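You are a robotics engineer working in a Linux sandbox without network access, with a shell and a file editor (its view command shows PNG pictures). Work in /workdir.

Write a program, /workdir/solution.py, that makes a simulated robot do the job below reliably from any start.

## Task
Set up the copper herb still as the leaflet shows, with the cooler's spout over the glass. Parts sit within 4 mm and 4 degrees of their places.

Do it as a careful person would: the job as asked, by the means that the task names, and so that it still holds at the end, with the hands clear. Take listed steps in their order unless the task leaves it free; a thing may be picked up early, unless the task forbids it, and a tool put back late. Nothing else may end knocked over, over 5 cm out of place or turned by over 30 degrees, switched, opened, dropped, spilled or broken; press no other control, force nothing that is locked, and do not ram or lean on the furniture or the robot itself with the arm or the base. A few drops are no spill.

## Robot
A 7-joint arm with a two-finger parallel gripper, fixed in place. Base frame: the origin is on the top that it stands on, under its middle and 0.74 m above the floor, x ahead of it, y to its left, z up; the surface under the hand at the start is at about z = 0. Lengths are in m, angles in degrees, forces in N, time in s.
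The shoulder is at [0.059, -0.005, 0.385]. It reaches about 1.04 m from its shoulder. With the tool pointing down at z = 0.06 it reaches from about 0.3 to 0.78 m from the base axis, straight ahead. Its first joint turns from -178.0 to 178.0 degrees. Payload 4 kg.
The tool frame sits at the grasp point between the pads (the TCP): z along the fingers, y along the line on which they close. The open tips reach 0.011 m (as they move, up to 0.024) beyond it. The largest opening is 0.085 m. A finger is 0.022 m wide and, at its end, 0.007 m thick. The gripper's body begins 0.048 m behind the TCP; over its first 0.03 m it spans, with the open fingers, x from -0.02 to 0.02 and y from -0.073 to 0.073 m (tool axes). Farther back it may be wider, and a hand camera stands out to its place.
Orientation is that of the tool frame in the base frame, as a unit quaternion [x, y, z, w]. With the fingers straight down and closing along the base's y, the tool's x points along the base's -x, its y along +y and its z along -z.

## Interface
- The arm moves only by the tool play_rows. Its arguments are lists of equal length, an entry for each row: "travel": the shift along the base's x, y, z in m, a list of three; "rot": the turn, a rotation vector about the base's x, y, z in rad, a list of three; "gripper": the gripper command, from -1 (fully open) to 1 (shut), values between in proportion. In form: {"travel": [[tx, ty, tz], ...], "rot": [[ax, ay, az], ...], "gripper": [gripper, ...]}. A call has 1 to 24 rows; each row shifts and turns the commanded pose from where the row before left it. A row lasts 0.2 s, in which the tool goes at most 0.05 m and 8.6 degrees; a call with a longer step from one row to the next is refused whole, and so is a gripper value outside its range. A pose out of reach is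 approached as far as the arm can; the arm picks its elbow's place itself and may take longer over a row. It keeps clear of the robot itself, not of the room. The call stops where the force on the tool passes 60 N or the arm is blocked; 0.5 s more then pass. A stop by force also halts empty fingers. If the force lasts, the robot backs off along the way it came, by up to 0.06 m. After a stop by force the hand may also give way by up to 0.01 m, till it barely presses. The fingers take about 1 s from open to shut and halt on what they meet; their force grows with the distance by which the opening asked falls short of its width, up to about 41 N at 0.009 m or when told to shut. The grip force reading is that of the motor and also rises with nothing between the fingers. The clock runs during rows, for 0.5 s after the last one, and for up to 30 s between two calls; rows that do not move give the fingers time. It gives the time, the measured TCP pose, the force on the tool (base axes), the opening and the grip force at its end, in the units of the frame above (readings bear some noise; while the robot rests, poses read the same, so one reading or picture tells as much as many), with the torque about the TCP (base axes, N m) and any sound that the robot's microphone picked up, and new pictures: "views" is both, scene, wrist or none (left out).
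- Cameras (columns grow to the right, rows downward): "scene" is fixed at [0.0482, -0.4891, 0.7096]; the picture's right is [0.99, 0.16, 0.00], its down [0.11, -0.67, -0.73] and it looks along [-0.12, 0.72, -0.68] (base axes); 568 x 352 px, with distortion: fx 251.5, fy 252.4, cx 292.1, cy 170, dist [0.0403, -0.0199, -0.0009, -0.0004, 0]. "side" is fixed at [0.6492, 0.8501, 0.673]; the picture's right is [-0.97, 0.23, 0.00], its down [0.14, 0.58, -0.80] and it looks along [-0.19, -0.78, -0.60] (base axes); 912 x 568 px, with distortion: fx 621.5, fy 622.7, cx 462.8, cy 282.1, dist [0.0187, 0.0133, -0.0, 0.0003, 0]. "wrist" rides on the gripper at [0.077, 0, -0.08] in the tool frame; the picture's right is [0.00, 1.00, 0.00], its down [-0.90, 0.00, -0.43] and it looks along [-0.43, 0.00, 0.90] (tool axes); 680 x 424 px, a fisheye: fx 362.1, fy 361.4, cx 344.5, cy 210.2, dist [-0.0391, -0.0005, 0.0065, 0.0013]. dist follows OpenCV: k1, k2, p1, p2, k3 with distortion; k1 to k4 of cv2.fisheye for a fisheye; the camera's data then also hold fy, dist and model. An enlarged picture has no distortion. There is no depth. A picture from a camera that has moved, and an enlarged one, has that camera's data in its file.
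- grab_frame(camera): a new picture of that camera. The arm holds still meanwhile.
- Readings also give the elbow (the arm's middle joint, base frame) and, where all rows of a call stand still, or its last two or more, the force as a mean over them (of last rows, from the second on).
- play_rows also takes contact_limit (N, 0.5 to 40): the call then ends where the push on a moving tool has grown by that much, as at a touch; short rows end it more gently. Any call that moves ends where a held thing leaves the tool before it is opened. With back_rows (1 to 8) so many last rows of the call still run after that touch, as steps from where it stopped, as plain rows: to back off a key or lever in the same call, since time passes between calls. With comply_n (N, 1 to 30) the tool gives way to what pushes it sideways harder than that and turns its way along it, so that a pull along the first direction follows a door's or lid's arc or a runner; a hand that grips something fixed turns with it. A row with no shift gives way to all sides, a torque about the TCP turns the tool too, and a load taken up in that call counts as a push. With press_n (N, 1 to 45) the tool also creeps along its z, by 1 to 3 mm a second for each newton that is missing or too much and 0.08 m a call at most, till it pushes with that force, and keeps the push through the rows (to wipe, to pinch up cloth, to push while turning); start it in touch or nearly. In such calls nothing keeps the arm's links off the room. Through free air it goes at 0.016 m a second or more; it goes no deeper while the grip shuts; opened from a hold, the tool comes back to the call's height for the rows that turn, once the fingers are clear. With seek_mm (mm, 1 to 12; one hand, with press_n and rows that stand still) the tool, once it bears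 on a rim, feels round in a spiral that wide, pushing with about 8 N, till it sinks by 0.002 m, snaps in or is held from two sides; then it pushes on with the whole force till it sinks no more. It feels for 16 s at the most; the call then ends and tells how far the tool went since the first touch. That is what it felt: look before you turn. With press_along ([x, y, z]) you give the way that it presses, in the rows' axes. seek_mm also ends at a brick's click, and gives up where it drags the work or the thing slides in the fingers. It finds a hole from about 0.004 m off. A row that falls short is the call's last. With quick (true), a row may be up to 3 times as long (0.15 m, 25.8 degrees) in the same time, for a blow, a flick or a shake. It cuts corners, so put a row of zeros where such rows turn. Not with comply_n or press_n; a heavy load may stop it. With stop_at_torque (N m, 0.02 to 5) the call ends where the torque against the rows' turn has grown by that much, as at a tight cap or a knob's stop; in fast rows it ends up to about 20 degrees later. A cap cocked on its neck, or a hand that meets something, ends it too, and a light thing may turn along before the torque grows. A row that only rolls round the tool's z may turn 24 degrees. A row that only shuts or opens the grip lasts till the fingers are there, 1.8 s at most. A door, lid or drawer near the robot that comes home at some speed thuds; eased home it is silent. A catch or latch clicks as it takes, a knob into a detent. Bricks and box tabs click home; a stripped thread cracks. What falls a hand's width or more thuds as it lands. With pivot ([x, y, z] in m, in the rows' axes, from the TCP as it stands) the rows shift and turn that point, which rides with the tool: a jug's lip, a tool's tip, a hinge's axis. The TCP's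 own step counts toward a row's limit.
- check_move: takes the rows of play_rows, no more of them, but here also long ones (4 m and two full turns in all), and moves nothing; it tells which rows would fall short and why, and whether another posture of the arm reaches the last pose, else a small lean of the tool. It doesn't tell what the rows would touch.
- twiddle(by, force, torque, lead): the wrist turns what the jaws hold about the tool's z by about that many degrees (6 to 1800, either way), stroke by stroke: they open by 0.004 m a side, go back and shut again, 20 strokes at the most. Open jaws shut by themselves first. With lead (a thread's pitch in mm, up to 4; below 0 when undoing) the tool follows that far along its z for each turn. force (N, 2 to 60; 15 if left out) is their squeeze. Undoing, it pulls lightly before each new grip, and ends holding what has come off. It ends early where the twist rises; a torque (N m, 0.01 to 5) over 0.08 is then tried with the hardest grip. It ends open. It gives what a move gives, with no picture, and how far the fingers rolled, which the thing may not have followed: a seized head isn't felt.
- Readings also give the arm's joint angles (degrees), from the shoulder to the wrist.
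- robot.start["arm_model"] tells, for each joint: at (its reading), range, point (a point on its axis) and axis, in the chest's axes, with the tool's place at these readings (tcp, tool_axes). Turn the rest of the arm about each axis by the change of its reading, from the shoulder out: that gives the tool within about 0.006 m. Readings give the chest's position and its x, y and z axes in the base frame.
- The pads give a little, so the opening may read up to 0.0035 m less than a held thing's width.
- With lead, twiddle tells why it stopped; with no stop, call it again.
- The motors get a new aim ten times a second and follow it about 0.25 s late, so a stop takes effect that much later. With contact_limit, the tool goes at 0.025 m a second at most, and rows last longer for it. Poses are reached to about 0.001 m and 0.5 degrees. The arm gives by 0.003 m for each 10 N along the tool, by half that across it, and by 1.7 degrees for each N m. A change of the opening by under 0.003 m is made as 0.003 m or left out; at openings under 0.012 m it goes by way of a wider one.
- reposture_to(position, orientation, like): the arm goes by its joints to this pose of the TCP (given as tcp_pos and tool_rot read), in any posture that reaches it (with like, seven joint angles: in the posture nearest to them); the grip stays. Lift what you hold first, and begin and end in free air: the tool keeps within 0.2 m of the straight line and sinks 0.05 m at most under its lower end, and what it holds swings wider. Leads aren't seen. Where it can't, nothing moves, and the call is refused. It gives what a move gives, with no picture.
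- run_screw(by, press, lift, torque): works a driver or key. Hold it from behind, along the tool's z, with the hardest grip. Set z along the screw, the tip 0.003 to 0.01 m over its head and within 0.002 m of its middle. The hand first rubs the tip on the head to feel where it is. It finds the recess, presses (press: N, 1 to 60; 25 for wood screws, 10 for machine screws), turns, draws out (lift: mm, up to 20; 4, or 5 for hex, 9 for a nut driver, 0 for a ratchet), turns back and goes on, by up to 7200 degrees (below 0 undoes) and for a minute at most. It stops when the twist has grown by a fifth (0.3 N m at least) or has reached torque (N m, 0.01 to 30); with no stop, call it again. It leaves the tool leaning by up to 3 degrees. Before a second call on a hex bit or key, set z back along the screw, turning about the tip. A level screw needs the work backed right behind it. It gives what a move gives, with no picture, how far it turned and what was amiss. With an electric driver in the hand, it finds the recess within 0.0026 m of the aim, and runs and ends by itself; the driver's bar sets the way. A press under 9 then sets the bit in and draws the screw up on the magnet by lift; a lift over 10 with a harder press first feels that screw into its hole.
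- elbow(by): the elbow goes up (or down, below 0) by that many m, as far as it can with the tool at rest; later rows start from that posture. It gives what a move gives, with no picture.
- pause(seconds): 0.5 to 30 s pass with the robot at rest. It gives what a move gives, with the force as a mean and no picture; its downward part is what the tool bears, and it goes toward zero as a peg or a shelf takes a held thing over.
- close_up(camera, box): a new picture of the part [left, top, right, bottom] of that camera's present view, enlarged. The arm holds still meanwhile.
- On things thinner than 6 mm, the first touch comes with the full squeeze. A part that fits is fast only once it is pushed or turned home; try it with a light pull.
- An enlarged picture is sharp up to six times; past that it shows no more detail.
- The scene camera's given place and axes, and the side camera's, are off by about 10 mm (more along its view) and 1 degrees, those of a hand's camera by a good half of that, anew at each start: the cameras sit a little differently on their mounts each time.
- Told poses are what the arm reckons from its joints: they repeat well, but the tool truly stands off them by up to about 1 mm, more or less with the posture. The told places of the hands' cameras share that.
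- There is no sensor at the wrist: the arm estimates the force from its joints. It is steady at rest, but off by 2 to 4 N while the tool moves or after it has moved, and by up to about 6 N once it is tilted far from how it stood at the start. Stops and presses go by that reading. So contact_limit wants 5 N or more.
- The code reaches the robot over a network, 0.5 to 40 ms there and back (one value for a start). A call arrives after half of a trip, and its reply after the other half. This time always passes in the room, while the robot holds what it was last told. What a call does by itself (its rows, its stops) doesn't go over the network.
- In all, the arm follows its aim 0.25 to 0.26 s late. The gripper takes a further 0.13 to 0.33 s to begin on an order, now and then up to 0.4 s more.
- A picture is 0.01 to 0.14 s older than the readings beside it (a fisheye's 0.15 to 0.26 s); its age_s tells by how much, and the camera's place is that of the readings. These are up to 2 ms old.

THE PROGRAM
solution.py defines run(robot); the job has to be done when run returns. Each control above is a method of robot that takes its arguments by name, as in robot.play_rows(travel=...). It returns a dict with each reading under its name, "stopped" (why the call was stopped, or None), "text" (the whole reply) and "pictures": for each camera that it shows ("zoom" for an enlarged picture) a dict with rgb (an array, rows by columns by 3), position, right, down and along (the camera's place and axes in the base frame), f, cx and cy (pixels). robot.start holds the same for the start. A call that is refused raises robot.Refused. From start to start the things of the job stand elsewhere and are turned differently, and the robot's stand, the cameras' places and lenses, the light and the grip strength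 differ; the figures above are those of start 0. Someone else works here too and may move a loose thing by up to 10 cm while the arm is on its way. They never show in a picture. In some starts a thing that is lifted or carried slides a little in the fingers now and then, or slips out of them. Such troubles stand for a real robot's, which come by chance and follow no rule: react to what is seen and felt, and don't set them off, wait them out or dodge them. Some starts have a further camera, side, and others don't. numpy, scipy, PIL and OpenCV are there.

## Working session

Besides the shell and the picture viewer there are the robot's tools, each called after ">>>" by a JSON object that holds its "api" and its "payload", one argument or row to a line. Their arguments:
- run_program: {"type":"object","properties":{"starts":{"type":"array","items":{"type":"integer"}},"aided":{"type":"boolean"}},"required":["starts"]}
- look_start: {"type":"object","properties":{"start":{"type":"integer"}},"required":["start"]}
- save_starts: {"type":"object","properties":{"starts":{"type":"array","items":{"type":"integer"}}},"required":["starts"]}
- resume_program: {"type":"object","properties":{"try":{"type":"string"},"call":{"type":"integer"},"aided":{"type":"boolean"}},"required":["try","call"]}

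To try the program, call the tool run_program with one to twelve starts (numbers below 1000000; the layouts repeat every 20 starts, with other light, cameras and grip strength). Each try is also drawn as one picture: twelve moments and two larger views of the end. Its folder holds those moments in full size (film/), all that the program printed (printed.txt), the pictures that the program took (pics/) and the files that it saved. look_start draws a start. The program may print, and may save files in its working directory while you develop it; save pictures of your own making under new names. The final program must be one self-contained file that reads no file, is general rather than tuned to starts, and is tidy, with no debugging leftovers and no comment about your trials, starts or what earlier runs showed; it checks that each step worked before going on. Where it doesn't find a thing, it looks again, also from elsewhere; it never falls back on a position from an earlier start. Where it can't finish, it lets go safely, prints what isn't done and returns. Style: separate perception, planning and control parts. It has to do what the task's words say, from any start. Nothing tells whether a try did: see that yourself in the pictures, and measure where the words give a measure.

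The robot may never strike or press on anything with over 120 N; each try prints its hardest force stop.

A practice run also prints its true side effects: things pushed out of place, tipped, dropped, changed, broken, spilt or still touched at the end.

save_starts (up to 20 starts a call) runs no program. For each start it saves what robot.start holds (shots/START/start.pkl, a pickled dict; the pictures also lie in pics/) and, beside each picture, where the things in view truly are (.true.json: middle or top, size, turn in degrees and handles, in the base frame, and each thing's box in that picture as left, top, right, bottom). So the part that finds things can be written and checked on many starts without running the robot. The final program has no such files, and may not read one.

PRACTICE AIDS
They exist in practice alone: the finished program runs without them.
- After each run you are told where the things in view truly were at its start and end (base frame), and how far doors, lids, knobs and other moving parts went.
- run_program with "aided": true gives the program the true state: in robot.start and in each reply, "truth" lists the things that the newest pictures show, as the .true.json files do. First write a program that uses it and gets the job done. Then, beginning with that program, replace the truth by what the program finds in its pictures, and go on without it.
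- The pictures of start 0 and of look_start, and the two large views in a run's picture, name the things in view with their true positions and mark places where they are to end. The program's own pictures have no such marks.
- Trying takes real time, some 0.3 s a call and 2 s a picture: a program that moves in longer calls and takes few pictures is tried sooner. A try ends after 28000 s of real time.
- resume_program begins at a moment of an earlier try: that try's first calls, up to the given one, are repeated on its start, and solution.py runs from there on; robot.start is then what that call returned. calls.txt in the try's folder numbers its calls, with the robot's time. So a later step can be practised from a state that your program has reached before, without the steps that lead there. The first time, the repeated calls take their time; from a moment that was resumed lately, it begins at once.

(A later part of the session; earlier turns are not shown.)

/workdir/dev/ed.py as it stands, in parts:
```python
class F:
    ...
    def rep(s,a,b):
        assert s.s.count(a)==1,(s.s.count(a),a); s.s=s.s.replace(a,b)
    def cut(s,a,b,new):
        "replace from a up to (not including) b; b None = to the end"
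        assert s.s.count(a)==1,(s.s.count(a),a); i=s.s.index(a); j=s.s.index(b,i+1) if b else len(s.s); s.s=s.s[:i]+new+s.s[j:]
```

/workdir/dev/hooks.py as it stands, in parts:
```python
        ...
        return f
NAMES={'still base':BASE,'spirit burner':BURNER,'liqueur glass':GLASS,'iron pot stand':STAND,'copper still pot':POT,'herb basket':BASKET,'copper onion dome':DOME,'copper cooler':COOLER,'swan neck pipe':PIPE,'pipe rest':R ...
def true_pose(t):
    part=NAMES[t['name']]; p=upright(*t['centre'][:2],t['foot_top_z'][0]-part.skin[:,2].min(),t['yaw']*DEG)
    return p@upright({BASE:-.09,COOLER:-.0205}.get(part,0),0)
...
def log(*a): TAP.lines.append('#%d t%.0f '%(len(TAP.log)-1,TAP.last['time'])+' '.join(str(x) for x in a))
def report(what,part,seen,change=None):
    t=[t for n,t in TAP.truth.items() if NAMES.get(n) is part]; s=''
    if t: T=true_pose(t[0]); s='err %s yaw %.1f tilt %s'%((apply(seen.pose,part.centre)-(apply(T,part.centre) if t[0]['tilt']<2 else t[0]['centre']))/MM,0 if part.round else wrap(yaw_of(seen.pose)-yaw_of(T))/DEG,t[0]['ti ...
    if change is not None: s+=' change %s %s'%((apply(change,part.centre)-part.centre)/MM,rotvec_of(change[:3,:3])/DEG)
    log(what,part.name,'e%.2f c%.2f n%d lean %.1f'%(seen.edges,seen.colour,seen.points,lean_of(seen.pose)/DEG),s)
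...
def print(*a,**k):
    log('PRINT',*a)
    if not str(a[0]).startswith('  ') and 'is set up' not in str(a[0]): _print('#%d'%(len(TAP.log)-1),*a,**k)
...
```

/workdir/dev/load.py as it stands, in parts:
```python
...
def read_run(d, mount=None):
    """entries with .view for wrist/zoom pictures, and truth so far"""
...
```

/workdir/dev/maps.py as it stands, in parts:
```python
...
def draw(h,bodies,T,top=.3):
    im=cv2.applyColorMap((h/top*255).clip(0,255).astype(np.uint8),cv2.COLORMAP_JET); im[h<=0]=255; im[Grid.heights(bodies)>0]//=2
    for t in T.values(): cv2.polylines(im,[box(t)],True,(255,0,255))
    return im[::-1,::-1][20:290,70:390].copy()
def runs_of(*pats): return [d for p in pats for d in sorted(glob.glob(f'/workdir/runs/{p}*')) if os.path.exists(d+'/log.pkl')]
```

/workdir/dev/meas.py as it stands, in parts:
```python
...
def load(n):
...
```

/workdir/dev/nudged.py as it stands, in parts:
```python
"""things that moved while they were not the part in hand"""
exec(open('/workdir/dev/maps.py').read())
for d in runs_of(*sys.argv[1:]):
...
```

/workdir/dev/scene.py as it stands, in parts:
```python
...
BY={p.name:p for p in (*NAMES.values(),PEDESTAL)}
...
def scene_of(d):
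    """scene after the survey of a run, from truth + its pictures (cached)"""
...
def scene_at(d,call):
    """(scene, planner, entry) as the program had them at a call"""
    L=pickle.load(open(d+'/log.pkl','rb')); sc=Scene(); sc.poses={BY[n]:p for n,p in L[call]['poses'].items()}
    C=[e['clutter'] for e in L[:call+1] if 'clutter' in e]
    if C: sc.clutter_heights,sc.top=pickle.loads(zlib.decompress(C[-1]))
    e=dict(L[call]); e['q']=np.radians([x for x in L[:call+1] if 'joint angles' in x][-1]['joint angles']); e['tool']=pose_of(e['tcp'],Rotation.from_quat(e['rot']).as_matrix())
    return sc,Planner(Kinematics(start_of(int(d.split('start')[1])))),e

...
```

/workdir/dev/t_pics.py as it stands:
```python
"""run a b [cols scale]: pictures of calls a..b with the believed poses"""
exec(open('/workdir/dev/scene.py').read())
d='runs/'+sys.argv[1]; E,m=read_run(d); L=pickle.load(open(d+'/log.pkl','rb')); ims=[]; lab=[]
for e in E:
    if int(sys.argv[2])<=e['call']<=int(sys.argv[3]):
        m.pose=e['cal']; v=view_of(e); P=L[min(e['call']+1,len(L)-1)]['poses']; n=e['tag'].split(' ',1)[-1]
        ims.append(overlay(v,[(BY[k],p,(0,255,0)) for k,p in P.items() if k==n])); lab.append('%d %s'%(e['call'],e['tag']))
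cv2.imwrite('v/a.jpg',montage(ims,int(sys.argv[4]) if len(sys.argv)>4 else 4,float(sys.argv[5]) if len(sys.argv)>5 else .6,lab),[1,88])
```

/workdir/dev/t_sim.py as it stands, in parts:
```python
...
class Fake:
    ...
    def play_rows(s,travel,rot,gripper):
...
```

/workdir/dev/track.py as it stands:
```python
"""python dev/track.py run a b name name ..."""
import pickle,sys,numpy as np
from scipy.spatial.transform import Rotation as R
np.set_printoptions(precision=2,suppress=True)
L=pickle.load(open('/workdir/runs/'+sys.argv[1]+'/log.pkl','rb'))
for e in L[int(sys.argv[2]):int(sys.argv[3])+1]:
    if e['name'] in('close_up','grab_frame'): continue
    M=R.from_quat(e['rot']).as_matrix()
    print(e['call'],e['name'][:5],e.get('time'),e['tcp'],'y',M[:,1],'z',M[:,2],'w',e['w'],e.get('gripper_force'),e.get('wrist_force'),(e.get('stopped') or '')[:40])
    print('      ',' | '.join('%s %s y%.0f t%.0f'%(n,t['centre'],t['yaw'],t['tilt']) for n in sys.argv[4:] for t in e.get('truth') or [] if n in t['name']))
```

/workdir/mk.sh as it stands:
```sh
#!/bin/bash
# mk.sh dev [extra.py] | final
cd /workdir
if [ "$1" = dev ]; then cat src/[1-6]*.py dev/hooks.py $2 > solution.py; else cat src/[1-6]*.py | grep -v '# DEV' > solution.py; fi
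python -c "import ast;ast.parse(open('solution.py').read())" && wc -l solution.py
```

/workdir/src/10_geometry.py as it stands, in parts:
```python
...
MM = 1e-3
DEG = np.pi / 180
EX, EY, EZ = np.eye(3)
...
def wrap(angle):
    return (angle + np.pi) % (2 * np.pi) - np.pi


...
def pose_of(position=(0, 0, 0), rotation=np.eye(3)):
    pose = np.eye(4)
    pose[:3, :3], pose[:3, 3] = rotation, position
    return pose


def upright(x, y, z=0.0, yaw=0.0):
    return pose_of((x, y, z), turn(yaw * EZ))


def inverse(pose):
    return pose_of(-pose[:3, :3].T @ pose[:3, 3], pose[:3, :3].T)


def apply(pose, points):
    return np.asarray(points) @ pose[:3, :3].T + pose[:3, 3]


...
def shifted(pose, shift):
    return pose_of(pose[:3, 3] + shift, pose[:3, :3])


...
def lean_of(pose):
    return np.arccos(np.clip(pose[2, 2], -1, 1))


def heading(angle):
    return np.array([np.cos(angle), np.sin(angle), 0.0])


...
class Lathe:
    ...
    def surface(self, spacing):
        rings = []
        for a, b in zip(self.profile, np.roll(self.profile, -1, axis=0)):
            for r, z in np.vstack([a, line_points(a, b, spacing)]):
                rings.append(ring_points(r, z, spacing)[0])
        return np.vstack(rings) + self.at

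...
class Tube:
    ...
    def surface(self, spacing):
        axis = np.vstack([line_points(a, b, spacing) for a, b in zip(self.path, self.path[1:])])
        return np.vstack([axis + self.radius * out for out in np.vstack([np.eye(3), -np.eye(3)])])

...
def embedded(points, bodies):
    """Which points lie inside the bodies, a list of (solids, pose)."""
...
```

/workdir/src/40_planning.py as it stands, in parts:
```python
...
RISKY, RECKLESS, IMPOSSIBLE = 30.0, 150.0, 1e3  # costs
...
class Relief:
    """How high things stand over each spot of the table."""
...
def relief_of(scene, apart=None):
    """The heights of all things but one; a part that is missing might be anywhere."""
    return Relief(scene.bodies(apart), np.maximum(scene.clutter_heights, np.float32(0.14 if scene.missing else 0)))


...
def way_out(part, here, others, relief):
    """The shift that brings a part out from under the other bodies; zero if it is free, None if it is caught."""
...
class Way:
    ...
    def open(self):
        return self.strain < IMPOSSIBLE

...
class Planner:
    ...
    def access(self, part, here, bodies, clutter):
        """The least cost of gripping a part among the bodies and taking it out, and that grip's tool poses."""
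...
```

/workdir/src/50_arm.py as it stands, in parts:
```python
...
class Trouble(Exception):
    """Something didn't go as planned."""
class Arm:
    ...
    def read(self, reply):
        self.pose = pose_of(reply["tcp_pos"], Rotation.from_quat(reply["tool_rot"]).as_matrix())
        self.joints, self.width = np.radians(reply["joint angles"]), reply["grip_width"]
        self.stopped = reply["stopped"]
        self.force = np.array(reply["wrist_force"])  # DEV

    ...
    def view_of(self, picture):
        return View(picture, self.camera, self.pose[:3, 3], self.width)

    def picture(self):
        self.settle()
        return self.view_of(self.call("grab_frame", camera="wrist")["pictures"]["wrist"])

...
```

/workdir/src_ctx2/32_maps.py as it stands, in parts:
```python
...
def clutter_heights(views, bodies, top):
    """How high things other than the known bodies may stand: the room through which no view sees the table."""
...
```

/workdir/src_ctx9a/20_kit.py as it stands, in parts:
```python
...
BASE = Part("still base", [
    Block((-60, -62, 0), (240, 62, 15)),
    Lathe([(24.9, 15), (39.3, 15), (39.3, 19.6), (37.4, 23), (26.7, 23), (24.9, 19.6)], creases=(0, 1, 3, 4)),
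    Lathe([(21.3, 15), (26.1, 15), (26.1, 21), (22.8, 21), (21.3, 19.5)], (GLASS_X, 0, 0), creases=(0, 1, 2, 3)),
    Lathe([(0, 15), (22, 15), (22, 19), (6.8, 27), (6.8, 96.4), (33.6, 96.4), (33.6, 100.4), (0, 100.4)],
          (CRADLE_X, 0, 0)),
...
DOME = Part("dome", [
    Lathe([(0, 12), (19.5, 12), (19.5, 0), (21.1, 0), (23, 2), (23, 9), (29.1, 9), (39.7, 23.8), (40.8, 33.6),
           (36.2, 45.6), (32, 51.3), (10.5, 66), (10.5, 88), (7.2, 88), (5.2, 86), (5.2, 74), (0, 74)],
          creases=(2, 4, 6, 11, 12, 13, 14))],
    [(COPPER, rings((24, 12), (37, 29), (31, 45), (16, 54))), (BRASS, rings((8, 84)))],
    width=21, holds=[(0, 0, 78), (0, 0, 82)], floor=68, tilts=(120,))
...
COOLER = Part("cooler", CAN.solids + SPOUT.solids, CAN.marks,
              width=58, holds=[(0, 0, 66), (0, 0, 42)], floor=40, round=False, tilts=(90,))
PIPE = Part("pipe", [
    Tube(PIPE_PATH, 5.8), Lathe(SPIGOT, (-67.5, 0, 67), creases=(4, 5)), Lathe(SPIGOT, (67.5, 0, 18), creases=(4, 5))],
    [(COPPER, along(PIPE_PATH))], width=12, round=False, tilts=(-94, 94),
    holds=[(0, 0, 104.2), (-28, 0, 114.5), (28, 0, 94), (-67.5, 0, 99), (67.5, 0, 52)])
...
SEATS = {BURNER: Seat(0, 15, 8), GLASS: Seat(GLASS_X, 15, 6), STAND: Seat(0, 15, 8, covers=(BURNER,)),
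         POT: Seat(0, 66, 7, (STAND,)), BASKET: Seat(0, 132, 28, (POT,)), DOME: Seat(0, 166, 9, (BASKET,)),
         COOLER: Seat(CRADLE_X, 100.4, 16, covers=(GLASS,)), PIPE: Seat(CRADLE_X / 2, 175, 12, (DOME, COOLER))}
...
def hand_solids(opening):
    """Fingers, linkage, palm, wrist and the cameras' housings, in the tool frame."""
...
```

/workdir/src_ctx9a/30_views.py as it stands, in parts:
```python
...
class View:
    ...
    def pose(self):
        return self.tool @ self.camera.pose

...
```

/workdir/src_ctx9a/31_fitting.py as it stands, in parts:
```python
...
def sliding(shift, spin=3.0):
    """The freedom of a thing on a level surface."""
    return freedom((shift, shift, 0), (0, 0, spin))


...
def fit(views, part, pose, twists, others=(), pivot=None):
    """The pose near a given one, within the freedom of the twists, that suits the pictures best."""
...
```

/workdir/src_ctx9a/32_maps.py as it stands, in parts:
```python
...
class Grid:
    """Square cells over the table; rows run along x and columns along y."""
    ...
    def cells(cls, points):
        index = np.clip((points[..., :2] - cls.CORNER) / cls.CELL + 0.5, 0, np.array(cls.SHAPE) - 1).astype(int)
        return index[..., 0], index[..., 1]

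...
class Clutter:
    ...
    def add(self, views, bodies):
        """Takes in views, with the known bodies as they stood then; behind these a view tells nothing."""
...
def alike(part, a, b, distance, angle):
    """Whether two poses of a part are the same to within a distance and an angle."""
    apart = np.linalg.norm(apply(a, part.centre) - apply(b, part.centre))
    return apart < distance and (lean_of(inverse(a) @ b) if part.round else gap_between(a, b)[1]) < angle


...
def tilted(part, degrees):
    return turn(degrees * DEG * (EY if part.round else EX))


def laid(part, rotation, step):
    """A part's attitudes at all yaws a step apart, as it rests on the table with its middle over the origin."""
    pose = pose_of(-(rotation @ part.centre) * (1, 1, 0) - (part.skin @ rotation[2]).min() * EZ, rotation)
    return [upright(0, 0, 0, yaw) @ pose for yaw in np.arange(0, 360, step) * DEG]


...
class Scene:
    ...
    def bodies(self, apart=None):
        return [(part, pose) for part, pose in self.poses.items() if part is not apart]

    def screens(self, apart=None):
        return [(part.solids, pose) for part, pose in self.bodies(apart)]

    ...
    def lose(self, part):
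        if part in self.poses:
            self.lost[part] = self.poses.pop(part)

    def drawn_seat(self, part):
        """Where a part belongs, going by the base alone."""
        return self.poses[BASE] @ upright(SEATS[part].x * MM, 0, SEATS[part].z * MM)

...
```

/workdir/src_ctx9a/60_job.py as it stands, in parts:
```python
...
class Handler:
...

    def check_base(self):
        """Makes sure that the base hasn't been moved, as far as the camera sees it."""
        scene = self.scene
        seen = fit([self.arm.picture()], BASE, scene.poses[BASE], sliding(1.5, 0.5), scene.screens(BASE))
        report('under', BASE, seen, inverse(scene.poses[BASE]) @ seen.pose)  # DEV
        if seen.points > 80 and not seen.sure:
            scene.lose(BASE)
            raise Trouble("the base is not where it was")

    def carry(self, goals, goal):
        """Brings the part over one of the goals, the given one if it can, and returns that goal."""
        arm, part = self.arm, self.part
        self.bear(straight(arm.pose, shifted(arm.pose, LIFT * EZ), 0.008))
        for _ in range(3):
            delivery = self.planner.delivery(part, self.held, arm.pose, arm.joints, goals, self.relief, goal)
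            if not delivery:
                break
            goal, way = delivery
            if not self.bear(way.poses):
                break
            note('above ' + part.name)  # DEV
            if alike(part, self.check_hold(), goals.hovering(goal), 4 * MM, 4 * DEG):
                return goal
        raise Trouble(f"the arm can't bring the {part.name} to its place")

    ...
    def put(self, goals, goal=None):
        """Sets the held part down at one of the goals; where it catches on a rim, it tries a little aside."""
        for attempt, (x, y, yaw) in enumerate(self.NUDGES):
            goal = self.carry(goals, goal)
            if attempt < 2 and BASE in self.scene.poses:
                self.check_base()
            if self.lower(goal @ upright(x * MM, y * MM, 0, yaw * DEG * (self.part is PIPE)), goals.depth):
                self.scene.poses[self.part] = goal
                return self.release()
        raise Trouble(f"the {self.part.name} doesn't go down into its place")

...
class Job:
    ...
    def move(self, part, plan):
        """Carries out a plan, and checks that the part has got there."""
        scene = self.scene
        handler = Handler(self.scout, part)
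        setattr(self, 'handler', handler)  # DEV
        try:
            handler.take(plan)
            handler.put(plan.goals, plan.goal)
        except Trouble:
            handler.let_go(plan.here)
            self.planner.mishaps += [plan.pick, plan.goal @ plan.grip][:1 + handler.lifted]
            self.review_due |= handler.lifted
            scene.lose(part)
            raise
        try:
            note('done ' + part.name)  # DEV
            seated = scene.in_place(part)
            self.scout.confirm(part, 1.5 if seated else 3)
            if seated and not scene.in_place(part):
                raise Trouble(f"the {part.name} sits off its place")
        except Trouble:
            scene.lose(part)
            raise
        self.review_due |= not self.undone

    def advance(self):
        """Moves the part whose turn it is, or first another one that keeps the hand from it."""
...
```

```bash
cd /workdir && awk -F'[# ]' '$2>=240 && $2<=304' runs/035_start133/log.txt | grep -v 'hand kept\|PRINT     \|hand spout' | cut -c1-150; python - <<'EOF'
import pickle
L=pickle.load(open('/workdir/runs/035_start133/log.pkl','rb')); last=None
for e in L[236:314]:
    for t in e.get('truth') or []:
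        if 'dome' in t['name'] and (t['centre'],t['tilt'])!=last: last=(t['centre'],t['tilt']); print(e['call'],e['name'],e['tag'],e['tcp'],last,e.get('wrist_force'),(e.get('stopped') or '')[:30])
EOF
```

```text
#241 t521 touch herb basket [-0.4 -0.3  0.1] [-1.8  0.4 -0.8] True
#245 t527 done herb basket e0.45 c0.83 n241 lean 0.0 err [ 0.2  0.  -0. ] yaw 0.0 tilt 0
#245 t527 plan dome cost 2.1 depth 9 lean 0>0 tool 0>0 
#252 t541 hover dome e0.48 c0.83 n255 lean 0.0 err [-0.2 -0.3 -0. ] yaw 0.0 tilt 0
#255 t547 open dome e0.51 c0.86 n216 lean 0.0 err [0.  0.2 0.1] yaw 0.0 tilt 0
#258 t549 shut dome e0.49 c0.81 n171 lean 0.0 err [-0.2 -0.4  0.2] yaw 0.0 tilt 0
#263 t558 above dome e0.51 c0.78 n170 lean 0.1 err [ 0.8 -0.8  0.6] yaw 0.0 tilt 0 change [0.  0.  0.1] [ 0.1 -0.  -0. ]
#265 t559 under still base e0.52 c0.98 n306 lean 0.0 err [ 1.2 -1.2 -0. ] yaw -0.1 tilt 0 change [ 0.2 -0.4 -0. ] [ 0.  0. -0.]
#267 t564 touch dome [0.1 0.  0.5] [ 1.4 -0.6  1.3] True
#271 t570 done dome e0.51 c0.82 n253 lean 0.0 err [ 0.2 -0.1  0.1] yaw 0.0 tilt 0
#271 t570 plan cooler cost 0.7 depth 16 lean 0>0 tool 0>0 
#276 t580 hover cooler e0.51 c0.82 n407 lean 0.0 err [ 0.3 -0.8  0. ] yaw -0.3 tilt 0
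#279 t585 open cooler e0.48 c0.74 n397 lean 0.0 err [ 0.3 -0.8  0.3] yaw -0.3 tilt 0
#282 t588 shut cooler e0.48 c0.78 n322 lean 0.0 err [ 0.1 -0.9  0.4] yaw 0.6 tilt 0
#287 t599 above cooler e0.49 c0.83 n322 lean 0.3 err [-0.1  0.   0.6] yaw 0.0 tilt 0 change [-0.1 -0.1  0. ] [-0.2  0.1 -0.1]
#289 t600 under still base e0.58 c1.00 n376 lean 0.0 err [-0.3 -0.6 -0. ] yaw -0.1 tilt 0 change [-0.3  1.1 -0. ] [ 0.  0. -0.]
#291 t606 touch cooler [0.1 0.2 0.2] [ 0.  -0.5 -3.1] True
#295 t612 done cooler e0.47 c0.82 n372 lean 0.0 err [-0.5 -0.1  0.3] yaw -0.4 tilt 0
#295 t612 plan pipe cost 7.3 depth 12 lean 0>0 tool 31>31 
#301 t624 hover pipe e0.61 c0.97 n264 lean 0.0 err [ 0.2 -0.4  0.2] yaw 0.6 tilt 0
#304 t630 open pipe e0.52 c0.99 n245 lean 0.0 err [ 0.6 -0.2  0.3] yaw 0.6 tilt 0
236 close_up above herb basket [0.3571, -0.2205, 0.2266] ([0.635, -0.358, 0.044], 0) None 
259 play_rows shut dome [0.6348, -0.3584, 0.1168] ([0.634, -0.358, 0.069], 0) [-0.1, -0.2, -1.7] 
260 play_rows shut dome [0.3939, -0.2407, 0.2845] ([0.394, -0.24, 0.236], 0) [0.4, 0.3, 0.0] 
261 play_rows shut dome [0.356, -0.2173, 0.2818] ([0.356, -0.216, 0.234], 0) [0.2, -0.4, -0.1] 
262 pause above dome [0.3559, -0.2172, 0.2813] ([0.355, -0.216, 0.233], 0) [-0.1, 0.0, -0.2] 
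266 play_rows above dome [0.356, -0.2174, 0.2786] ([0.355, -0.216, 0.231], 0) [0.7, 1.4, -2.1] 
267 play_rows above dome [0.3557, -0.2174, 0.2582] ([0.355, -0.217, 0.21], 0) [1.4, -0.6, 1.3] stopped in row 15: the force o
291 play_rows above cooler [0.4417, -0.1126, 0.1719] ([0.287, -0.315, 0.082], 102) [0.0, -0.5, -3.1] stopped in row 22: the force o
292 play_rows touch cooler [0.4418, -0.1126, 0.172] ([0.297, -0.301, 0.031], 120) [-0.2, -0.7, -0.7] 
```

```bash
cd /workdir && cat > dev/t_brush.py <<'EOF'
"""dome's shift while the cooler is lowered, against where the dome is in the tool frame"""
exec(open('/workdir/dev/maps.py').read())
rows=[]
for d in runs_of(*sys.argv[1:]):
    L=pickle.load(open(d+'/log.pkl','rb')); T={}
    for k,e in enumerate(L[:-3]):
        if e['tag']=='above cooler' and e['name']=='play_rows' and L[k+1]['tag']=='touch cooler' and 'copper onion dome' in T and abs(T['copper onion dome']['centre'][2]-.21)<.003 and e['tcp'][2]>.15:
            t0=T['copper onion dome']; t1=[t for x in L[k:k+3] for t in x.get('truth') or [] if 'dome' in t['name']]
            if t1:
                tool=pose_of(e['tcp'],Rotation.from_quat(e['rot']).as_matrix()); D=true_pose(t0)
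                pts=apply(inverse(tool)@D,DOME.skin); H=np.vstack([s.surface(3*MM) for s in hand_solids(.058)])
                from scipy.spatial import cKDTree
                dist,idx=cKDTree(H).query(pts); j=dist.argmin()
                rows.append((np.linalg.norm(np.subtract(t1[-1]['centre'],t0['centre']))/MM,dist[j]/MM,d[-12:],apply(inverse(tool)@D,(0,0,.088))/MM,pts[j]/MM))
        for t in e.get('truth') or []: T[t['name']]=t
print(len(rows))
for r in sorted(rows,key=lambda r:(r[0]<1.9,r[1]))[:16]: print('moved %.1f gap %.0f %s'%r[:3],'top',r[3].round(),'nearest',r[4].round())
EOF
python dev/t_brush.py 020 021 025 028 030 034 035
```

```text
69
moved 2.8 gap 38 034_start114 top [-112.   19. -105.] nearest [-89.  17. -62.]
moved 206.1 gap 43 035_start133 top [-95. -97. -83.] nearest [-58. -80. -28.]
moved 0.0 gap 27 035_start125 top [-50. 116. -95.] nearest [-38.  82. -37.]
moved 0.0 gap 31 /021_start48 top [ -37. -130.  -83.] nearest [-25. -91. -28.]
moved 0.0 gap 32 035_start128 top [ -66. -116.  -84.] nearest [-39. -87. -29.]
moved 0.0 gap 33 034_start117 top [ -20. -134.  -80.] nearest [-10. -93. -27.]
moved 0.0 gap 34 /021_start59 top [-39. 134. -73.] nearest [-16.  93. -23.]
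moved 0.0 gap 34 /028_start21 top [-40. 134. -74.] nearest [-15.  94. -25.]
moved 0.0 gap 34 /030_start28 top [ -67. -117.  -83.] nearest [-40. -87. -28.]
moved 0.0 gap 34 /021_start57 top [ -51. -130.  -73.] nearest [-27. -92. -23.]
moved 0.0 gap 34 /028_start29 top [-52. 130. -73.] nearest [-27.  92. -24.]
moved 0.0 gap 34 /030_start39 top [-37. 135. -74.] nearest [-12.  94. -26.]
moved 0.0 gap 34 /030_start27 top [-52. 130. -73.] nearest [-29.  91. -24.]
moved 0.0 gap 35 034_start119 top [-40. 135. -74.] nearest [-16.  94. -25.]
moved 0.0 gap 36 /030_start37 top [ -18. -137.  -80.] nearest [ -4. -96. -28.]
moved 0.0 gap 36 /021_start45 top [ -43. -133.  -69.] nearest [-20. -94. -18.]
```

```bash
cd /workdir && python dev/track.py 035_start133 286 293 dome cooler basket | cut -c1-190; python dev/t_pics.py 035_start133 286 296
```

```text
286 pause 598.6 [0.4414, -0.1124, 0.202] y [0.99 0.1  0.  ] z [ 0.  0. -1.] w 0.0579 41.1 [-0.6, 0.3, -1.5] 
       dome [0.355, -0.217, 0.21] y63 t0 | cooler [0.454, -0.096, 0.183] y51 t0 | basket [0.355, -0.217, 0.154] y68 t0
288 pause 600.0 [0.4414, -0.1124, 0.2021] y [0.99 0.1  0.  ] z [ 0.  0. -1.] w 0.0579 40.6 [-0.7, 0.4, -1.5] 
       dome [0.355, -0.217, 0.21] y63 t0 | cooler [0.454, -0.096, 0.183] y51 t0 | basket [0.355, -0.217, 0.154] y68 t0
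290 play_ 600.8 [0.4416, -0.1126, 0.2] y [0.99 0.1  0.  ] z [ 0.  0. -1.] w 0.0579 41.3 [-0.6, -0.1, -1.4] 
       dome [0.355, -0.217, 0.21] y63 t0 | cooler [0.454, -0.096, 0.181] y51 t0 | basket [0.355, -0.217, 0.154] y68 t0
291 play_ 605.7 [0.4417, -0.1126, 0.1719] y [ 1.   0.1 -0. ] z [-0.    0.01 -1.  ] w 0.0579 40.8 [0.0, -0.5, -3.1] stopped in row 22: the force on the tool
       dome [0.287, -0.315, 0.082] y179 t102 | cooler [0.455, -0.096, 0.153] y51 t0 | basket [0.356, -0.217, 0.154] y63 t0
292 play_ 606.8 [0.4418, -0.1126, 0.172] y [ 1.   0.1 -0. ] z [-0.    0.01 -1.  ] w 0.0742 0.1 [-0.2, -0.7, -0.7] 
       dome [0.297, -0.301, 0.031] y-162 t120 | cooler [0.455, -0.096, 0.153] y51 t0 | basket [0.356, -0.217, 0.154] y63 t0
293 play_ 610.7 [0.4415, -0.1126, 0.2521] y [ 1.   0.1 -0. ] z [-0.    0.01 -1.  ] w 0.0742 0.0 [1.0, 1.3, -0.4] 
       dome [0.297, -0.301, 0.031] y-162 t120 | cooler [0.455, -0.096, 0.153] y51 t0 | basket [0.356, -0.217, 0.154] y63 t0
```

```bash
cd /workdir && cat > solution.py <<'EOF'
def show(r):
    print(r['time'], r['tcp_pos'], r['wrist_force'], (r['stopped'] or '')[:20], ' | '.join('%s %s y%.0f t%.0f' % (t['name'][-4:], t['centre'], t['yaw'], t['tilt']) for t in r.get('truth') or [] if t['name'][-4:] in ('dome', 'sket', 'base') and 'wick' not in t['name']))
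def run(robot):
    show(robot.start)
    show(robot.play_rows(travel=[[0, 0, -0.00148]] * 23, rot=[[0, 0, 0]] * 23, gripper=[1] * 23, contact_limit=6, views='both'))
    show(robot.play_rows(travel=[[0, 0, 0]] * 3, rot=[[0, 0, 0]] * 3, gripper=[1] * 3, views='both'))
EOF
```

```text
(no output)
```

>>> {"api": "resume_program", "payload": {
  "try": "035_start133",
  "call": 290,
  "aided": true
}}

```text
start 133: the program ran to its end; ended at 603 s after 2 calls; force stops 0; side effects: al cooler is still touched; picture: runs/036_start133/film.png
truly, at the start (base frame, m): still base middle [0.412, -0.146, 0.058], turned 51.0 degrees; spirit burner middle [0.189, -0.018, 0.02], turned 179.0 degrees; iron pot stand middle [0.185, 0.226, 0.029], turned 57.0 degrees; copper still pot middle [0.371, 0.128, 0.047], turned -44.0 degrees; herb basket middle [0.277, 0.291, 0.022], turned 96.0 degrees; copper onion dome middle [0.635, -0.358, 0.044], turned 63.0 degrees; liqueur glass middle [0.562, -0.193, 0.034], turned -16.0 degrees; copper cooler middle [0.677, -0.139, 0.053], turned -125.0 degrees; swan neck pipe middle [0.535, 0.053, 0.074], turned -44.0 degrees; leaflet middle [0.642, 0.201, 0.133], turned -43.0 degrees; pipe rest middle [0.535, 0.053, 0.04], turned -44.0 degrees; lid middle [0.94, -0.021, 0.167], turned -45.0 degrees
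truly, at the end (base frame, m): still base middle [0.412, -0.146, 0.058], turned 51.0 degrees; spirit burner middle [0.355, -0.215, 0.035], turned 117.0 degrees; iron pot stand middle [0.355, -0.215, 0.044], turned 28.0 degrees; copper still pot middle [0.355, -0.216, 0.113], turned -106.0 degrees; herb basket middle [0.356, -0.217, 0.154], turned 69.0 degrees; copper onion dome middle [0.356, -0.217, 0.21], turned 63.0 degrees; liqueur glass middle [0.484, -0.06, 0.049], turned 4.0 degrees; copper cooler middle [0.454, -0.096, 0.165], turned 51.0 degrees; swan neck pipe middle [0.535, 0.053, 0.074], turned -44.0 degrees; pipe rest middle [0.535, 0.053, 0.04], turned -44.0 degrees; leaflet middle [0.642, 0.201, 0.133], turned -43.0 degrees
598.3 [0.4418, -0.1124, 0.1992] [0.0, -0.8, -1.3]  base [0.412, -0.146, 0.058] y51 t0 | sket [0.356, -0.217, 0.154] y69 t0 | dome [0.356, -0.217, 0.21] y63 t0
601.6 [0.4412, -0.1123, 0.1836] [-0.6, -0.2, -1.2] stopped in row 14: t base [0.412, -0.146, 0.058] y51 t0 | sket [0.356, -0.217, 0.154] y69 t0 | dome [0.356, -0.217, 0.21] y63 t0
602.7 [0.4413, -0.1123, 0.1838] [-0.7, -0.2, -1.2]  base [0.412, -0.146, 0.058] y51 t0 | sket [0.356, -0.217, 0.154] y69 t0 | dome [0.356, -0.217, 0.21] y63 t0
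```

```bash
cd /workdir && cat > dev/t_jolt.py <<'EOF'
"""shifts and turns of seated parts while something else is done"""
exec(open('/workdir/dev/maps.py').read())
N=collections.Counter(); ev=[]
for d in runs_of(*sys.argv[1:]):
    L=pickle.load(open(d+'/log.pkl','rb')); T={}; seated=set()
    for k,e in enumerate(L[:-1]):
        tg=e['tag'].split(' ',1); own=tg[1] if len(tg)>1 else ''
        if tg[0]=='done': seated.add(own)
        if tg[0] in('hover','search'): seated.discard(own)
        touch=tg[0]=='above' and e['name']=='play_rows' and L[k+1]['tag'].startswith('touch')
        if touch: N[own]+=1
        for t in e.get('truth') or []:
            p=NAMES.get(t['name'])
            if p is None: continue
            if p.name in seated and p.name!=own and p in T and T[p][0]>=k-2:
                t0=T[p][1]; dist=np.linalg.norm(np.subtract(t['centre'],t0['centre']))/MM; dy=abs(wrap((t['yaw']-t0['yaw'])*DEG))/DEG
                if (dist>1.9 or dy>2.5) : ev.append((d[-12:],k,'TOUCH' if touch else e['tag'].split()[0],own,p.name,dist,dy))
            T[p]=(k,t)
print(dict(N))
G=collections.defaultdict(list)
for x in ev: G[x[:4]].append('%s %.0fmm %.0fdeg'%(x[4][-6:],x[5],x[6]))
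print(collections.Counter(k[2:] for k in G).most_common(14))
for k,v in [kv for kv in G.items() if kv[0][2]=='TOUCH' and kv[0][3] in('cooler','pipe','glass')][:14]: print(*k,'; '.join(v))
EOF
python dev/t_jolt.py 020 021 030 034 035 | cut -c1-520
```

```text
{'spirit burner': 54, 'glass': 55, 'pot stand': 60, 'pot': 54, 'herb basket': 59, 'dome': 54, 'cooler': 58, 'pipe': 127}
[(('TOUCH', 'pipe'), 5), (('touch', 'pipe'), 3), (('TOUCH', 'cooler'), 2), (('above', 'herb basket'), 1), (('touch', 'dome'), 1), (('touch', 'cooler'), 1)]
/021_start57 264 TOUCH pipe dome 2mm 0deg
/021_start57 296 TOUCH pipe dome 2mm 0deg
/021_start57 304 TOUCH pipe dome 2mm 0deg
034_start114 268 TOUCH cooler dome 3mm 1deg
034_start114 292 TOUCH pipe dome 2mm 0deg
035_start132 317 TOUCH pipe dome 2mm 0deg
035_start133 291 TOUCH cooler basket 1mm 5deg; dome 175mm 116deg
```

```bash
cd /workdir; ./mk.sh dev; cat dev/scene.py | head -24; cat > /tmp/t.py <<'EOF'
exec(open('/workdir/dev/maps.py').read())
sc,P,e=scene_at('/workdir/runs/035_start133',573)
here=sc.poses[DOME]; print(here, lean_of(here)/DEG)
rel=relief_of(sc,DOME)
print('way_out',way_out(DOME,here,sc.screens(DOME),rel))
fx=[b for b in sc.bodies(DOME) if b[0] not in SEATS]
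print('way_out fixtures',way_out(DOME,here,[(b.solids,p) for b,p in fx],rel))
print('access no clutter',P.access(DOME,here,sc.bodies(DOME),0)[0],'fixtures only',P.access(DOME,here,fx,0)[0], 'none', P.access(DOME,here,[],0)[0])
print('neck',apply(inverse(sc.poses[BASE]),apply(here,[(0,0,.088),(0,0,.066),(0,0,0)]))/MM)
im=draw(sc.clutter_heights,sc.bodies(),{}); cv2.imwrite('/workdir/v/a.png',cv2.resize(im,None,fx=2,fy=2,interpolation=0))
EOF
python /tmp/t.py
```

```text
2293 solution.py
exec(open('/workdir/dev/load.py').read())
BY={p.name:p for p in (*NAMES.values(),PEDESTAL)}
def start_of(s): return pickle.load(open(f'/workdir/shots/{s%20}/start.pkl','rb'))
def scene_of(d):
    """scene after the survey of a run, from truth + its pictures (cached)"""
    s=int(d.split('start')[1]); sc=Scene()
    if not os.path.exists(d+'/scene.pkl'):
        E,m=read_run(d); k=max(i for i,e in enumerate(E) if e['tag']=='base'); m.pose=E[k+1]['cal'] if k+1<len(E) and E[k+1].get('cal') is not None else np.load(d+'/cal.npy')
        V=[view_of(e) for e in E[:k] if e['cam']=='wrist']; T=truth_of(E[k]); top=table_top(V); C=Clutter(); C.add(V,list(T.items())+[(PEDESTAL,np.eye(4))])
        pickle.dump(({p.name:v for p,v in T.items()},top,C.heights(top)),open(d+'/scene.pkl','wb'))
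    P,sc.top,sc.clutter_heights=pickle.load(open(d+'/scene.pkl','rb')); sc.poses.update({BY[n]:v for n,v in P.items()})
    return sc,Planner(Kinematics(start_of(s)))

import zlib
def scene_at(d,call):
    """(scene, planner, entry) as the program had them at a call"""
    L=pickle.load(open(d+'/log.pkl','rb')); sc=Scene(); sc.poses={BY[n]:p for n,p in L[call]['poses'].items()}
    C=[e['clutter'] for e in L[:call+1] if 'clutter' in e]
    if C: sc.clutter_heights,sc.top=pickle.loads(zlib.decompress(C[-1]))
    e=dict(L[call]); e['q']=np.radians([x for x in L[:call+1] if 'joint angles' in x][-1]['joint angles']); e['tool']=pose_of(e['tcp'],Rotation.from_quat(e['rot']).as_matrix())
    return sc,Planner(Kinematics(start_of(int(d.split('start')[1])))),e

def view_at(d,call):
    E,m=read_run(d); e=[x for x in E if x['call']==call][0]
[[-0.21 -0.9   0.39  0.29]
 [-0.44  0.44  0.78 -0.35]
 [-0.87 -0.01 -0.49  0.05]
 [ 0.    0.    0.    1.  ]] 119.51780949075807
way_out [0. 0. 0.]
way_out fixtures [0. 0. 0.]
access no clutter 1000.0 fixtures only 1000.0 none 3.0
neck [[ -66.17  -13.99    9.35]
 [ -84.85  -18.17   20.19]
 [-140.9   -30.7    52.71]]
```

```bash
cd /workdir && cat dev/t_rescue.py; grep -n '\.width\|opening_for' src/*.py | grep -v 'arm.width\b.*arm.width\|DEV' | cut -c1-150
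```

```text
exec(open('/workdir/dev/scene.py').read())
rng=np.random.default_rng(int(sys.argv[1])); RUNS='013_start0 013_start7 013_start12 013_start13 014_start2 014_start3 014_start4 014_start5 014_start6 014_start19'.split()
for name in sys.argv[3:]:
  part=BY[name.split(':')[0]]; tilt=float(name.split(':')[1]); out=[]; t0=time.time()
  for n in range(int(sys.argv[2])):
    sc,P=scene_of('runs/'+RUNS[n%10]); q=P.kinematics.home; src=sc.poses[part][:3,3]
    for p in SEATS:
        if p is part: break
        sc.poses[p]=sc.seat(p)
    rel=Relief(sc.bodies(part),sc.clutter_heights)
    while True:
        u=rng.uniform(); spot=(u*src+(1-u)*sc.seat(part)[:3,3]+rng.normal(0,.06,3))*(1,1,0)
        pose=shifted(upright(0,0,0,rng.uniform(0,6.28))@laid(part,tilted(part,tilt*(rng.choice([-1,1]) if part is PIPE else 1)),400)[0],spot)
        if part is COOLER:
            pose=pose@upright(0,0,0,rng.choice([-20,200])*DEG); pose=shifted(pose,(.029-pose[2,3])*EZ)
        if (rel.layers[0][Grid.cells(apply(pose,part.skin))]<.003).all() and sc.top[Grid.cells(spot)]: break
    t1=time.time(); sc.poses[part]=pose; s='r%.2f:'%np.linalg.norm(spot-SHOULDER)
    for k in range(4):
        p=P.next_move(part,sc,q,True)
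        if not p: s+='NONE'; break
        sc.poses[part]=p.goal; done=sc.in_place(part)
        s+='%s%.0f(%.0f>%.0f)'%('S' if done else 'R' if p.goals.depth else 'U' if lean_of(p.goal)<.1 else 'L',p.cost,180-lean_of(p.here@p.grip)/DEG,180-lean_of(p.goal@p.grip)/DEG)
        if done: break
    out.append(s+'/%.0fs'%(time.time()-t1))
  print(name,'%.0fs'%(time.time()-t0),' '.join(out),flush=True)
src/20_kit.py:22:        self.width, self.floor, self.holds = self.width * MM, self.floor * MM, np.array(self.holds) * MM
src/32_maps.py:264:    axes, pinch = view.tool[:3, :3], apply(view.tool, (tip_reach(part.width) - 12 * MM) * EZ)
src/40_planning.py:212:def opening_for(part):
src/40_planning.py:213:    return min(part.width + 24 * MM, WIDEST)
src/40_planning.py:229:    return pose_of(hold - rotation @ (aside, 0, tip_reach(part.width) - depth), rotation)
src/40_planning.py:234:    sides, tip = (1, -1) if part in (STAND, PIPE) else (1,), tip_reach(part.width)
src/40_planning.py:260:    stages = [(0, part.width + 5 * MM)] + [(back, part.width + 16 * MM) for back in (0, 0.012, 0.03)]
src/40_planning.py:268:    screens = [(part.solids, np.eye(4)), (hand_solids(part.width)[:-4], tool)]
src/40_planning.py:417:        points = np.vstack([hand_points(part.width), apply(held, part.skin[::3])])
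src/40_planning.py:437:        stages = [(0, part.width)] + [(back, opening_for(part)) for back in (0, HOVER / 2, HOVER)]
src/40_planning.py:450:            onward = [relief.crowding(pose_of(share * shift) @ tools[able], hand_points(part.width))
src/40_planning.py:507:        clear = placed(goals.poses[0] @ grips, hand_points(part.width))[..., 2].min(axis=1) > 1 * MM
src/50_arm.py:31:        self.joints, self.width = np.radians(reply["joint angles"]), reply["grip_width"]
src/50_arm.py:71:        return View(picture, self.camera, self.pose[:3, 3], self.width)
src/60_job.py:185:        arm.jaws(opening_for(part))
src/60_job.py:205:        return abs(self.arm.width - self.part.width) < min(5 * MM, self.part.width / 2)
src/60_job.py:274:        arm.jaws(max(arm.width, self.part.width + 16 * MM))
src/60_job.py:307:        if arm.asked == 0 and arm.width > 3 * MM and self.lifted:
```

```bash
cd /workdir && cat > solution.py <<'EOF'
import numpy as np
def state(r):
    return {t['name'][-4:]: (t['centre'], t['yaw'], t['tilt']) for t in r.get('truth') or [] if t['name'][-4:] in ('dome', 'sket', 'base', ' pot') and 'wick' not in t['name']}
def go(robot, d, n, **k):
    return robot.play_rows(travel=[(np.array(d) / n).tolist()] * n, rot=[[0, 0, 0]] * n, gripper=[1] * n, **k)
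def run(robot):
    rng = np.random.default_rng(1); r = go(robot, [0, 0, 0], 1, views='both'); S = state(r); home = np.array(r['tcp_pos'])
    for dx, dy in ((0, 0), (.001, 0), (0, -.001), (-.001, 0), (0, .001)):
        go(robot, home + (dx, dy, 0) - r['tcp_pos'], 3); r = go(robot, [0, 0, -.034], 23, contact_limit=6)
        if r['tcp_pos'][2] < home[2] - .024: break
    seat = np.array(r['tcp_pos']); print('seat', seat); zs = []
    for n in range(70):
        r = go(robot, seat + np.r_[rng.uniform(-.0008, .0008, 2), rng.uniform(.006, .009)] - r['tcp_pos'], 2)
        r = go(robot, [0, 0, -.015], 10, contact_limit=6); zs.append(r['tcp_pos'][2])
        T = state(r)
        ch = {k: (S[k], T[k]) for k in T if k in S and (np.linalg.norm(np.subtract(T[k][0], S[k][0])) > .0015 or abs(T[k][1] - S[k][1]) > 1.5)}
        if ch: print(n, ch)
        S.update(T)
    print(min(zs), max(zs), S)
EOF
```

```text
(no output)
```

>>> {"api": "resume_program", "payload": {
  "try": "035_start133",
  "call": 290,
  "aided": true
}}

```text
start 133: the program ran to its end; ended at 808 s after 143 calls; force stops 0; side effects: al cooler is still touched; picture: runs/037_start133/film.png
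truly, at the start (base frame, m): still base middle [0.412, -0.146, 0.058], turned 51.0 degrees; spirit burner middle [0.189, -0.018, 0.02], turned 179.0 degrees; iron pot stand middle [0.185, 0.226, 0.029], turned 57.0 degrees; copper still pot middle [0.371, 0.128, 0.047], turned -44.0 degrees; herb basket middle [0.277, 0.291, 0.022], turned 96.0 degrees; copper onion dome middle [0.635, -0.358, 0.044], turned 63.0 degrees; liqueur glass middle [0.562, -0.193, 0.034], turned -16.0 degrees; copper cooler middle [0.677, -0.139, 0.053], turned -125.0 degrees; swan neck pipe middle [0.535, 0.053, 0.074], turned -44.0 degrees; leaflet middle [0.642, 0.201, 0.133], turned -43.0 degrees; pipe rest middle [0.535, 0.053, 0.04], turned -44.0 degrees; lid middle [0.94, -0.021, 0.167], turned -45.0 degrees
truly, at the end (base frame, m): still base middle [0.413, -0.146, 0.058], turned 51.0 degrees; spirit burner middle [0.355, -0.215, 0.035], turned 117.0 degrees; iron pot stand middle [0.355, -0.215, 0.044], turned 28.0 degrees; copper still pot middle [0.355, -0.216, 0.113], turned -106.0 degrees; herb basket middle [0.356, -0.217, 0.154], turned 69.0 degrees; copper onion dome middle [0.356, -0.217, 0.21], turned 63.0 degrees; liqueur glass middle [0.484, -0.06, 0.049], turned 4.0 degrees; copper cooler middle [0.453, -0.094, 0.153], turned 54.0 degrees; swan neck pipe middle [0.535, 0.053, 0.074], turned -44.0 degrees; pipe rest middle [0.535, 0.053, 0.04], turned -44.0 degrees; leaflet middle [0.642, 0.201, 0.133], turned -43.0 degrees
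seat [ 0.4416 -0.1123  0.1719]
0.1713 0.1778 {'base': ([0.413, -0.146, 0.058], 51.0, 0), ' pot': ([0.355, -0.216, 0.113], -106.0, 0), 'sket': ([0.356, -0.217, 0.154], 69.0, 0), 'dome': ([0.356, -0.217, 0.21], 63.0, 0)}
```

```bash
cd /workdir && ./mk.sh dev >/dev/null; cat > dev/t_bearer.py <<'EOF'
exec(open('/workdir/dev/maps.py').read())
R=collections.defaultdict(list)
for d in runs_of(*sys.argv[1:]):
    try: E,m=read_run(d)
    except Exception: continue
    for e in E:
        t=e['tag'].split(' ',1)
        if e['cam']!='wrist' or t[0]!='above': continue
        part=BY[t[1]]; P={BY[n]:p for n,p in e['poses'].items()}
        if not SEATS[part].bearers or abs(P[part][2,3]-SEATS[part].z*MM-.03)>.03: continue
        m.pose=e['cal']; v=view_of(e)
        for b in SEATS[part].bearers:
            tr=[x for n,x in e['T'].items() if NAMES.get(n) is b][0]; bad=np.linalg.norm(apply(P[b],b.centre)-tr['centre'])>8*MM
            oth=[(p.solids,q) for p,q in P.items() if p is not b]
            s=fit([v],b,P[b],sliding(1.5,.5),oth)
            R[part.name,b.name,bad].append((s.edges,s.colour,s.points,s.sure,np.linalg.norm(s.pose[:2,3]-true_pose(tr)[:2,3])/MM,np.linalg.norm(P[b][:2,3]-true_pose(tr)[:2,3])/MM))
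        e.pop('view')
for k,a in R.items():
    a=np.array(a,float); print(k,len(a),'n',np.percentile(a[:,2],[0,25,50,100]),'e',np.percentile(a[a[:,2]>50,0],[0,10,50]) if (a[:,2]>50).any() else '','c',np.percentile(a[:,1],[0,10,50]),'alarms',int(((a[:,2]>80)&(a[:,3]==0)).sum()),'blind',int((a[:,2]<=80).sum()),'err %.1f vs %.1f'%(a[:,4].max(),a[:,5].max()))
EOF
timeout 560 python dev/t_bearer.py 030 034 035
```

```text
('pot', 'pot stand', np.False_) 36 n [  0.    20.75 116.   280.  ] e [0.24 0.25 0.33] c [0.   0.   0.82] alarms 0 blind 14 err 3.3 vs 2.0
('herb basket', 'pot', np.False_) 37 n [152. 261. 277. 321.] e [0.36 0.45 0.54] c [0.83 0.87 0.94] alarms 0 blind 0 err 2.0 vs 1.8
('dome', 'herb basket', np.False_) 36 n [  0.    0.   30.5 177. ] e [0.16 0.31 0.46] c [0. 0. 0.] alarms 0 blind 26 err 5.4 vs 1.6
('pipe', 'dome', np.False_) 36 n [ 41.    77.25 111.   233.  ] e [0.2  0.39 0.47] c [0.82 0.85 0.94] alarms 0 blind 10 err 2.2 vs 3.6
('pipe', 'cooler', np.False_) 37 n [  0.  78. 179. 276.] e [0.33 0.35 0.45] c [0.   0.7  0.86] alarms 0 blind 10 err 2.0 vs 1.9
('pipe', 'dome', np.True_) 2 n [172. 178. 184. 196.] e [0.1  0.1  0.11] c [0.   0.   0.01] alarms 2 blind 0 err 106.5 vs 105.1
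('pipe', 'cooler', np.True_) 1 n [0. 0. 0. 0.] e  c [0. 0. 0.] alarms 0 blind 1 err 38.7 vs 38.7
```

```bash
cd /workdir && PYTHONPATH=dev python - <<'EOF'
from ed import F
with F('src/60_job.py') as f:
    f.cut('''    def check_base(self):''','''    def carry(self, goals, goal):''','''    def check_bearers(self, goal):
        """Makes sure, as far as the camera sees them, that the base and what is to bear the part haven't moved."""
        scene, view = self.scene, self.arm.picture()
        on_the_still = alike(self.part, goal, scene.drawn_seat(self.part), 10 * MM, 10 * DEG)
        for bearer in (BASE, *SEATS[self.part].bearers * on_the_still):
            seen = fit([view], bearer, scene.poses[bearer], sliding(1.5, 0.5), scene.screens(bearer))
            report('under', bearer, seen, inverse(scene.poses[bearer]) @ seen.pose)  # DEV
            if seen.points > 80 and not seen.sure:
                scene.lose(bearer)
                raise Trouble(f"the {bearer.name} is not where it was")

''')
    f.rep('''            if attempt < 2 and BASE in self.scene.poses:
                self.check_base()
''','''            if attempt < 2 and not self.scene.missing:
                self.check_bearers(goal)
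''')
    f.rep('''                raise Trouble(f"the {part.name} sits off its place")
        except Trouble:
            scene.lose(part)
            raise
        self.review_due |= not self.undone
''','''                raise Trouble(f"the {part.name} sits off its place")
        except Trouble:
            self.review_due = True
            scene.lose(part)
            raise
        self.review_due |= seated and part in (COOLER, PIPE) or not self.undone
''')
EOF
python - <<'EOF'
import numpy as np
print((1,*(2,3)*np.True_)) if 0 else None
try: print((2,3)*np.bool_(True))
except Exception as e: print('ERR',e)
EOF
cat > dev/t_against.py <<'EOF'
"""fallen parts that have rolled against something: cost of access. args: seed n part:tilt ..."""
exec(open('/workdir/dev/scene.py').read())
RUNS='013_start0 013_start7 013_start12 013_start13 014_start2 014_start3 014_start4 014_start5 014_start6 014_start19'.split()
def cases(seed,count,part,tilt):
  rng=np.random.default_rng(seed)
  for n in range(count):
    sc,P=scene_of('runs/'+RUNS[n%10]); src=sc.poses[part][:3,3]
    for p in SEATS:
        if p is part: break
        sc.poses[p]=sc.seat(p)
    rel=Relief(sc.bodies(part),sc.clutter_heights); oth=sc.screens(part)
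    def free(pose):
        pts=apply(pose,part.skin[::2]); return not embedded(pts,oth).any() and (sc.clutter_heights[Grid.cells(pts)]<=pts[:,2]+.001).all() and sc.top[Grid.cells(pts)].all()
    while True:
        u=rng.uniform(); spot=(u*src+(1-u)*sc.seat(part)[:3,3]+rng.normal(0,.05,3))*(1,1,0)
        pose=shifted(upright(0,0,0,rng.uniform(0,6.28))@laid(part,tilted(part,tilt*(rng.choice([-1,1]) if part is PIPE else 1)),400)[0],spot)
        if part is COOLER: pose=pose@upright(0,0,0,rng.choice([-20,200])*DEG); pose=shifted(pose,(.029-pose[2,3])*EZ)
        if not free(pose): continue
        h=heading(rng.uniform(0,6.28))*2*MM
        for k in range(50):
            if not free(shifted(pose,h)): break
            pose=shifted(pose,h)
        else: continue
        if embedded(apply(shifted(pose,h),part.skin[::2]),oth).any(): break
    sc.poses[part]=pose; yield sc,P
if __name__=='__main__':
  for name in sys.argv[3:]:
    part=BY[name.split(':')[0]]; out=[]; t0=time.time()
    for sc,P in cases(int(sys.argv[1]),int(sys.argv[2]),part,float(name.split(':')[1])):
        b=sc.bodies(part); a=P.access(part,sc.poses[part],b,sc.clutter_heights)[0]
        f=a if a<RISKY else P.access(part,sc.poses[part],[x for x in b if x[0] not in SEATS],sc.clutter_heights)[0]
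        out.append((a,f))
    a,f=np.array(out).T; print('%-18s'%name,'easy %d risky %d none %d | after clearing: risky %d none %d'%((a<30).sum(),((a>=30)&(a<150)).sum(),(a>=150).sum(),((f>=30)&(f<150)).sum(),(f>=150).sum()),'%.0fs'%(time.time()-t0),flush=True)
EOF
(timeout 560 python dev/t_against.py 1 30 dome:120 pot:118 'herb basket:81' 'spirit burner:90' > /tmp/a.txt 2>&1 &) ; timeout 560 python dev/t_against.py 1 30 glass:86 'pot stand:90' cooler:90 pipe:94; sleep 5; cat /tmp/a.txt
```

```text
ERR can't multiply sequence by non-int of type 'numpy.bool'
glass:86           easy 30 risky 0 none 0 | after clearing: risky 0 none 0 45s
pot stand:90       easy 23 risky 1 none 6 | after clearing: risky 1 none 5 18s
cooler:90          easy 30 risky 0 none 0 | after clearing: risky 0 none 0 66s
pipe:94            easy 27 risky 3 none 0 | after clearing: risky 2 none 0 24s
dome:120           easy 12 risky 1 none 17 | after clearing: risky 1 none 12 36s
pot:118            easy 18 risky 0 none 12 | after clearing: risky 0 none 6 29s
herb basket:81     easy 29 risky 0 none 1 | after clearing: risky 0 none 0 32s
```

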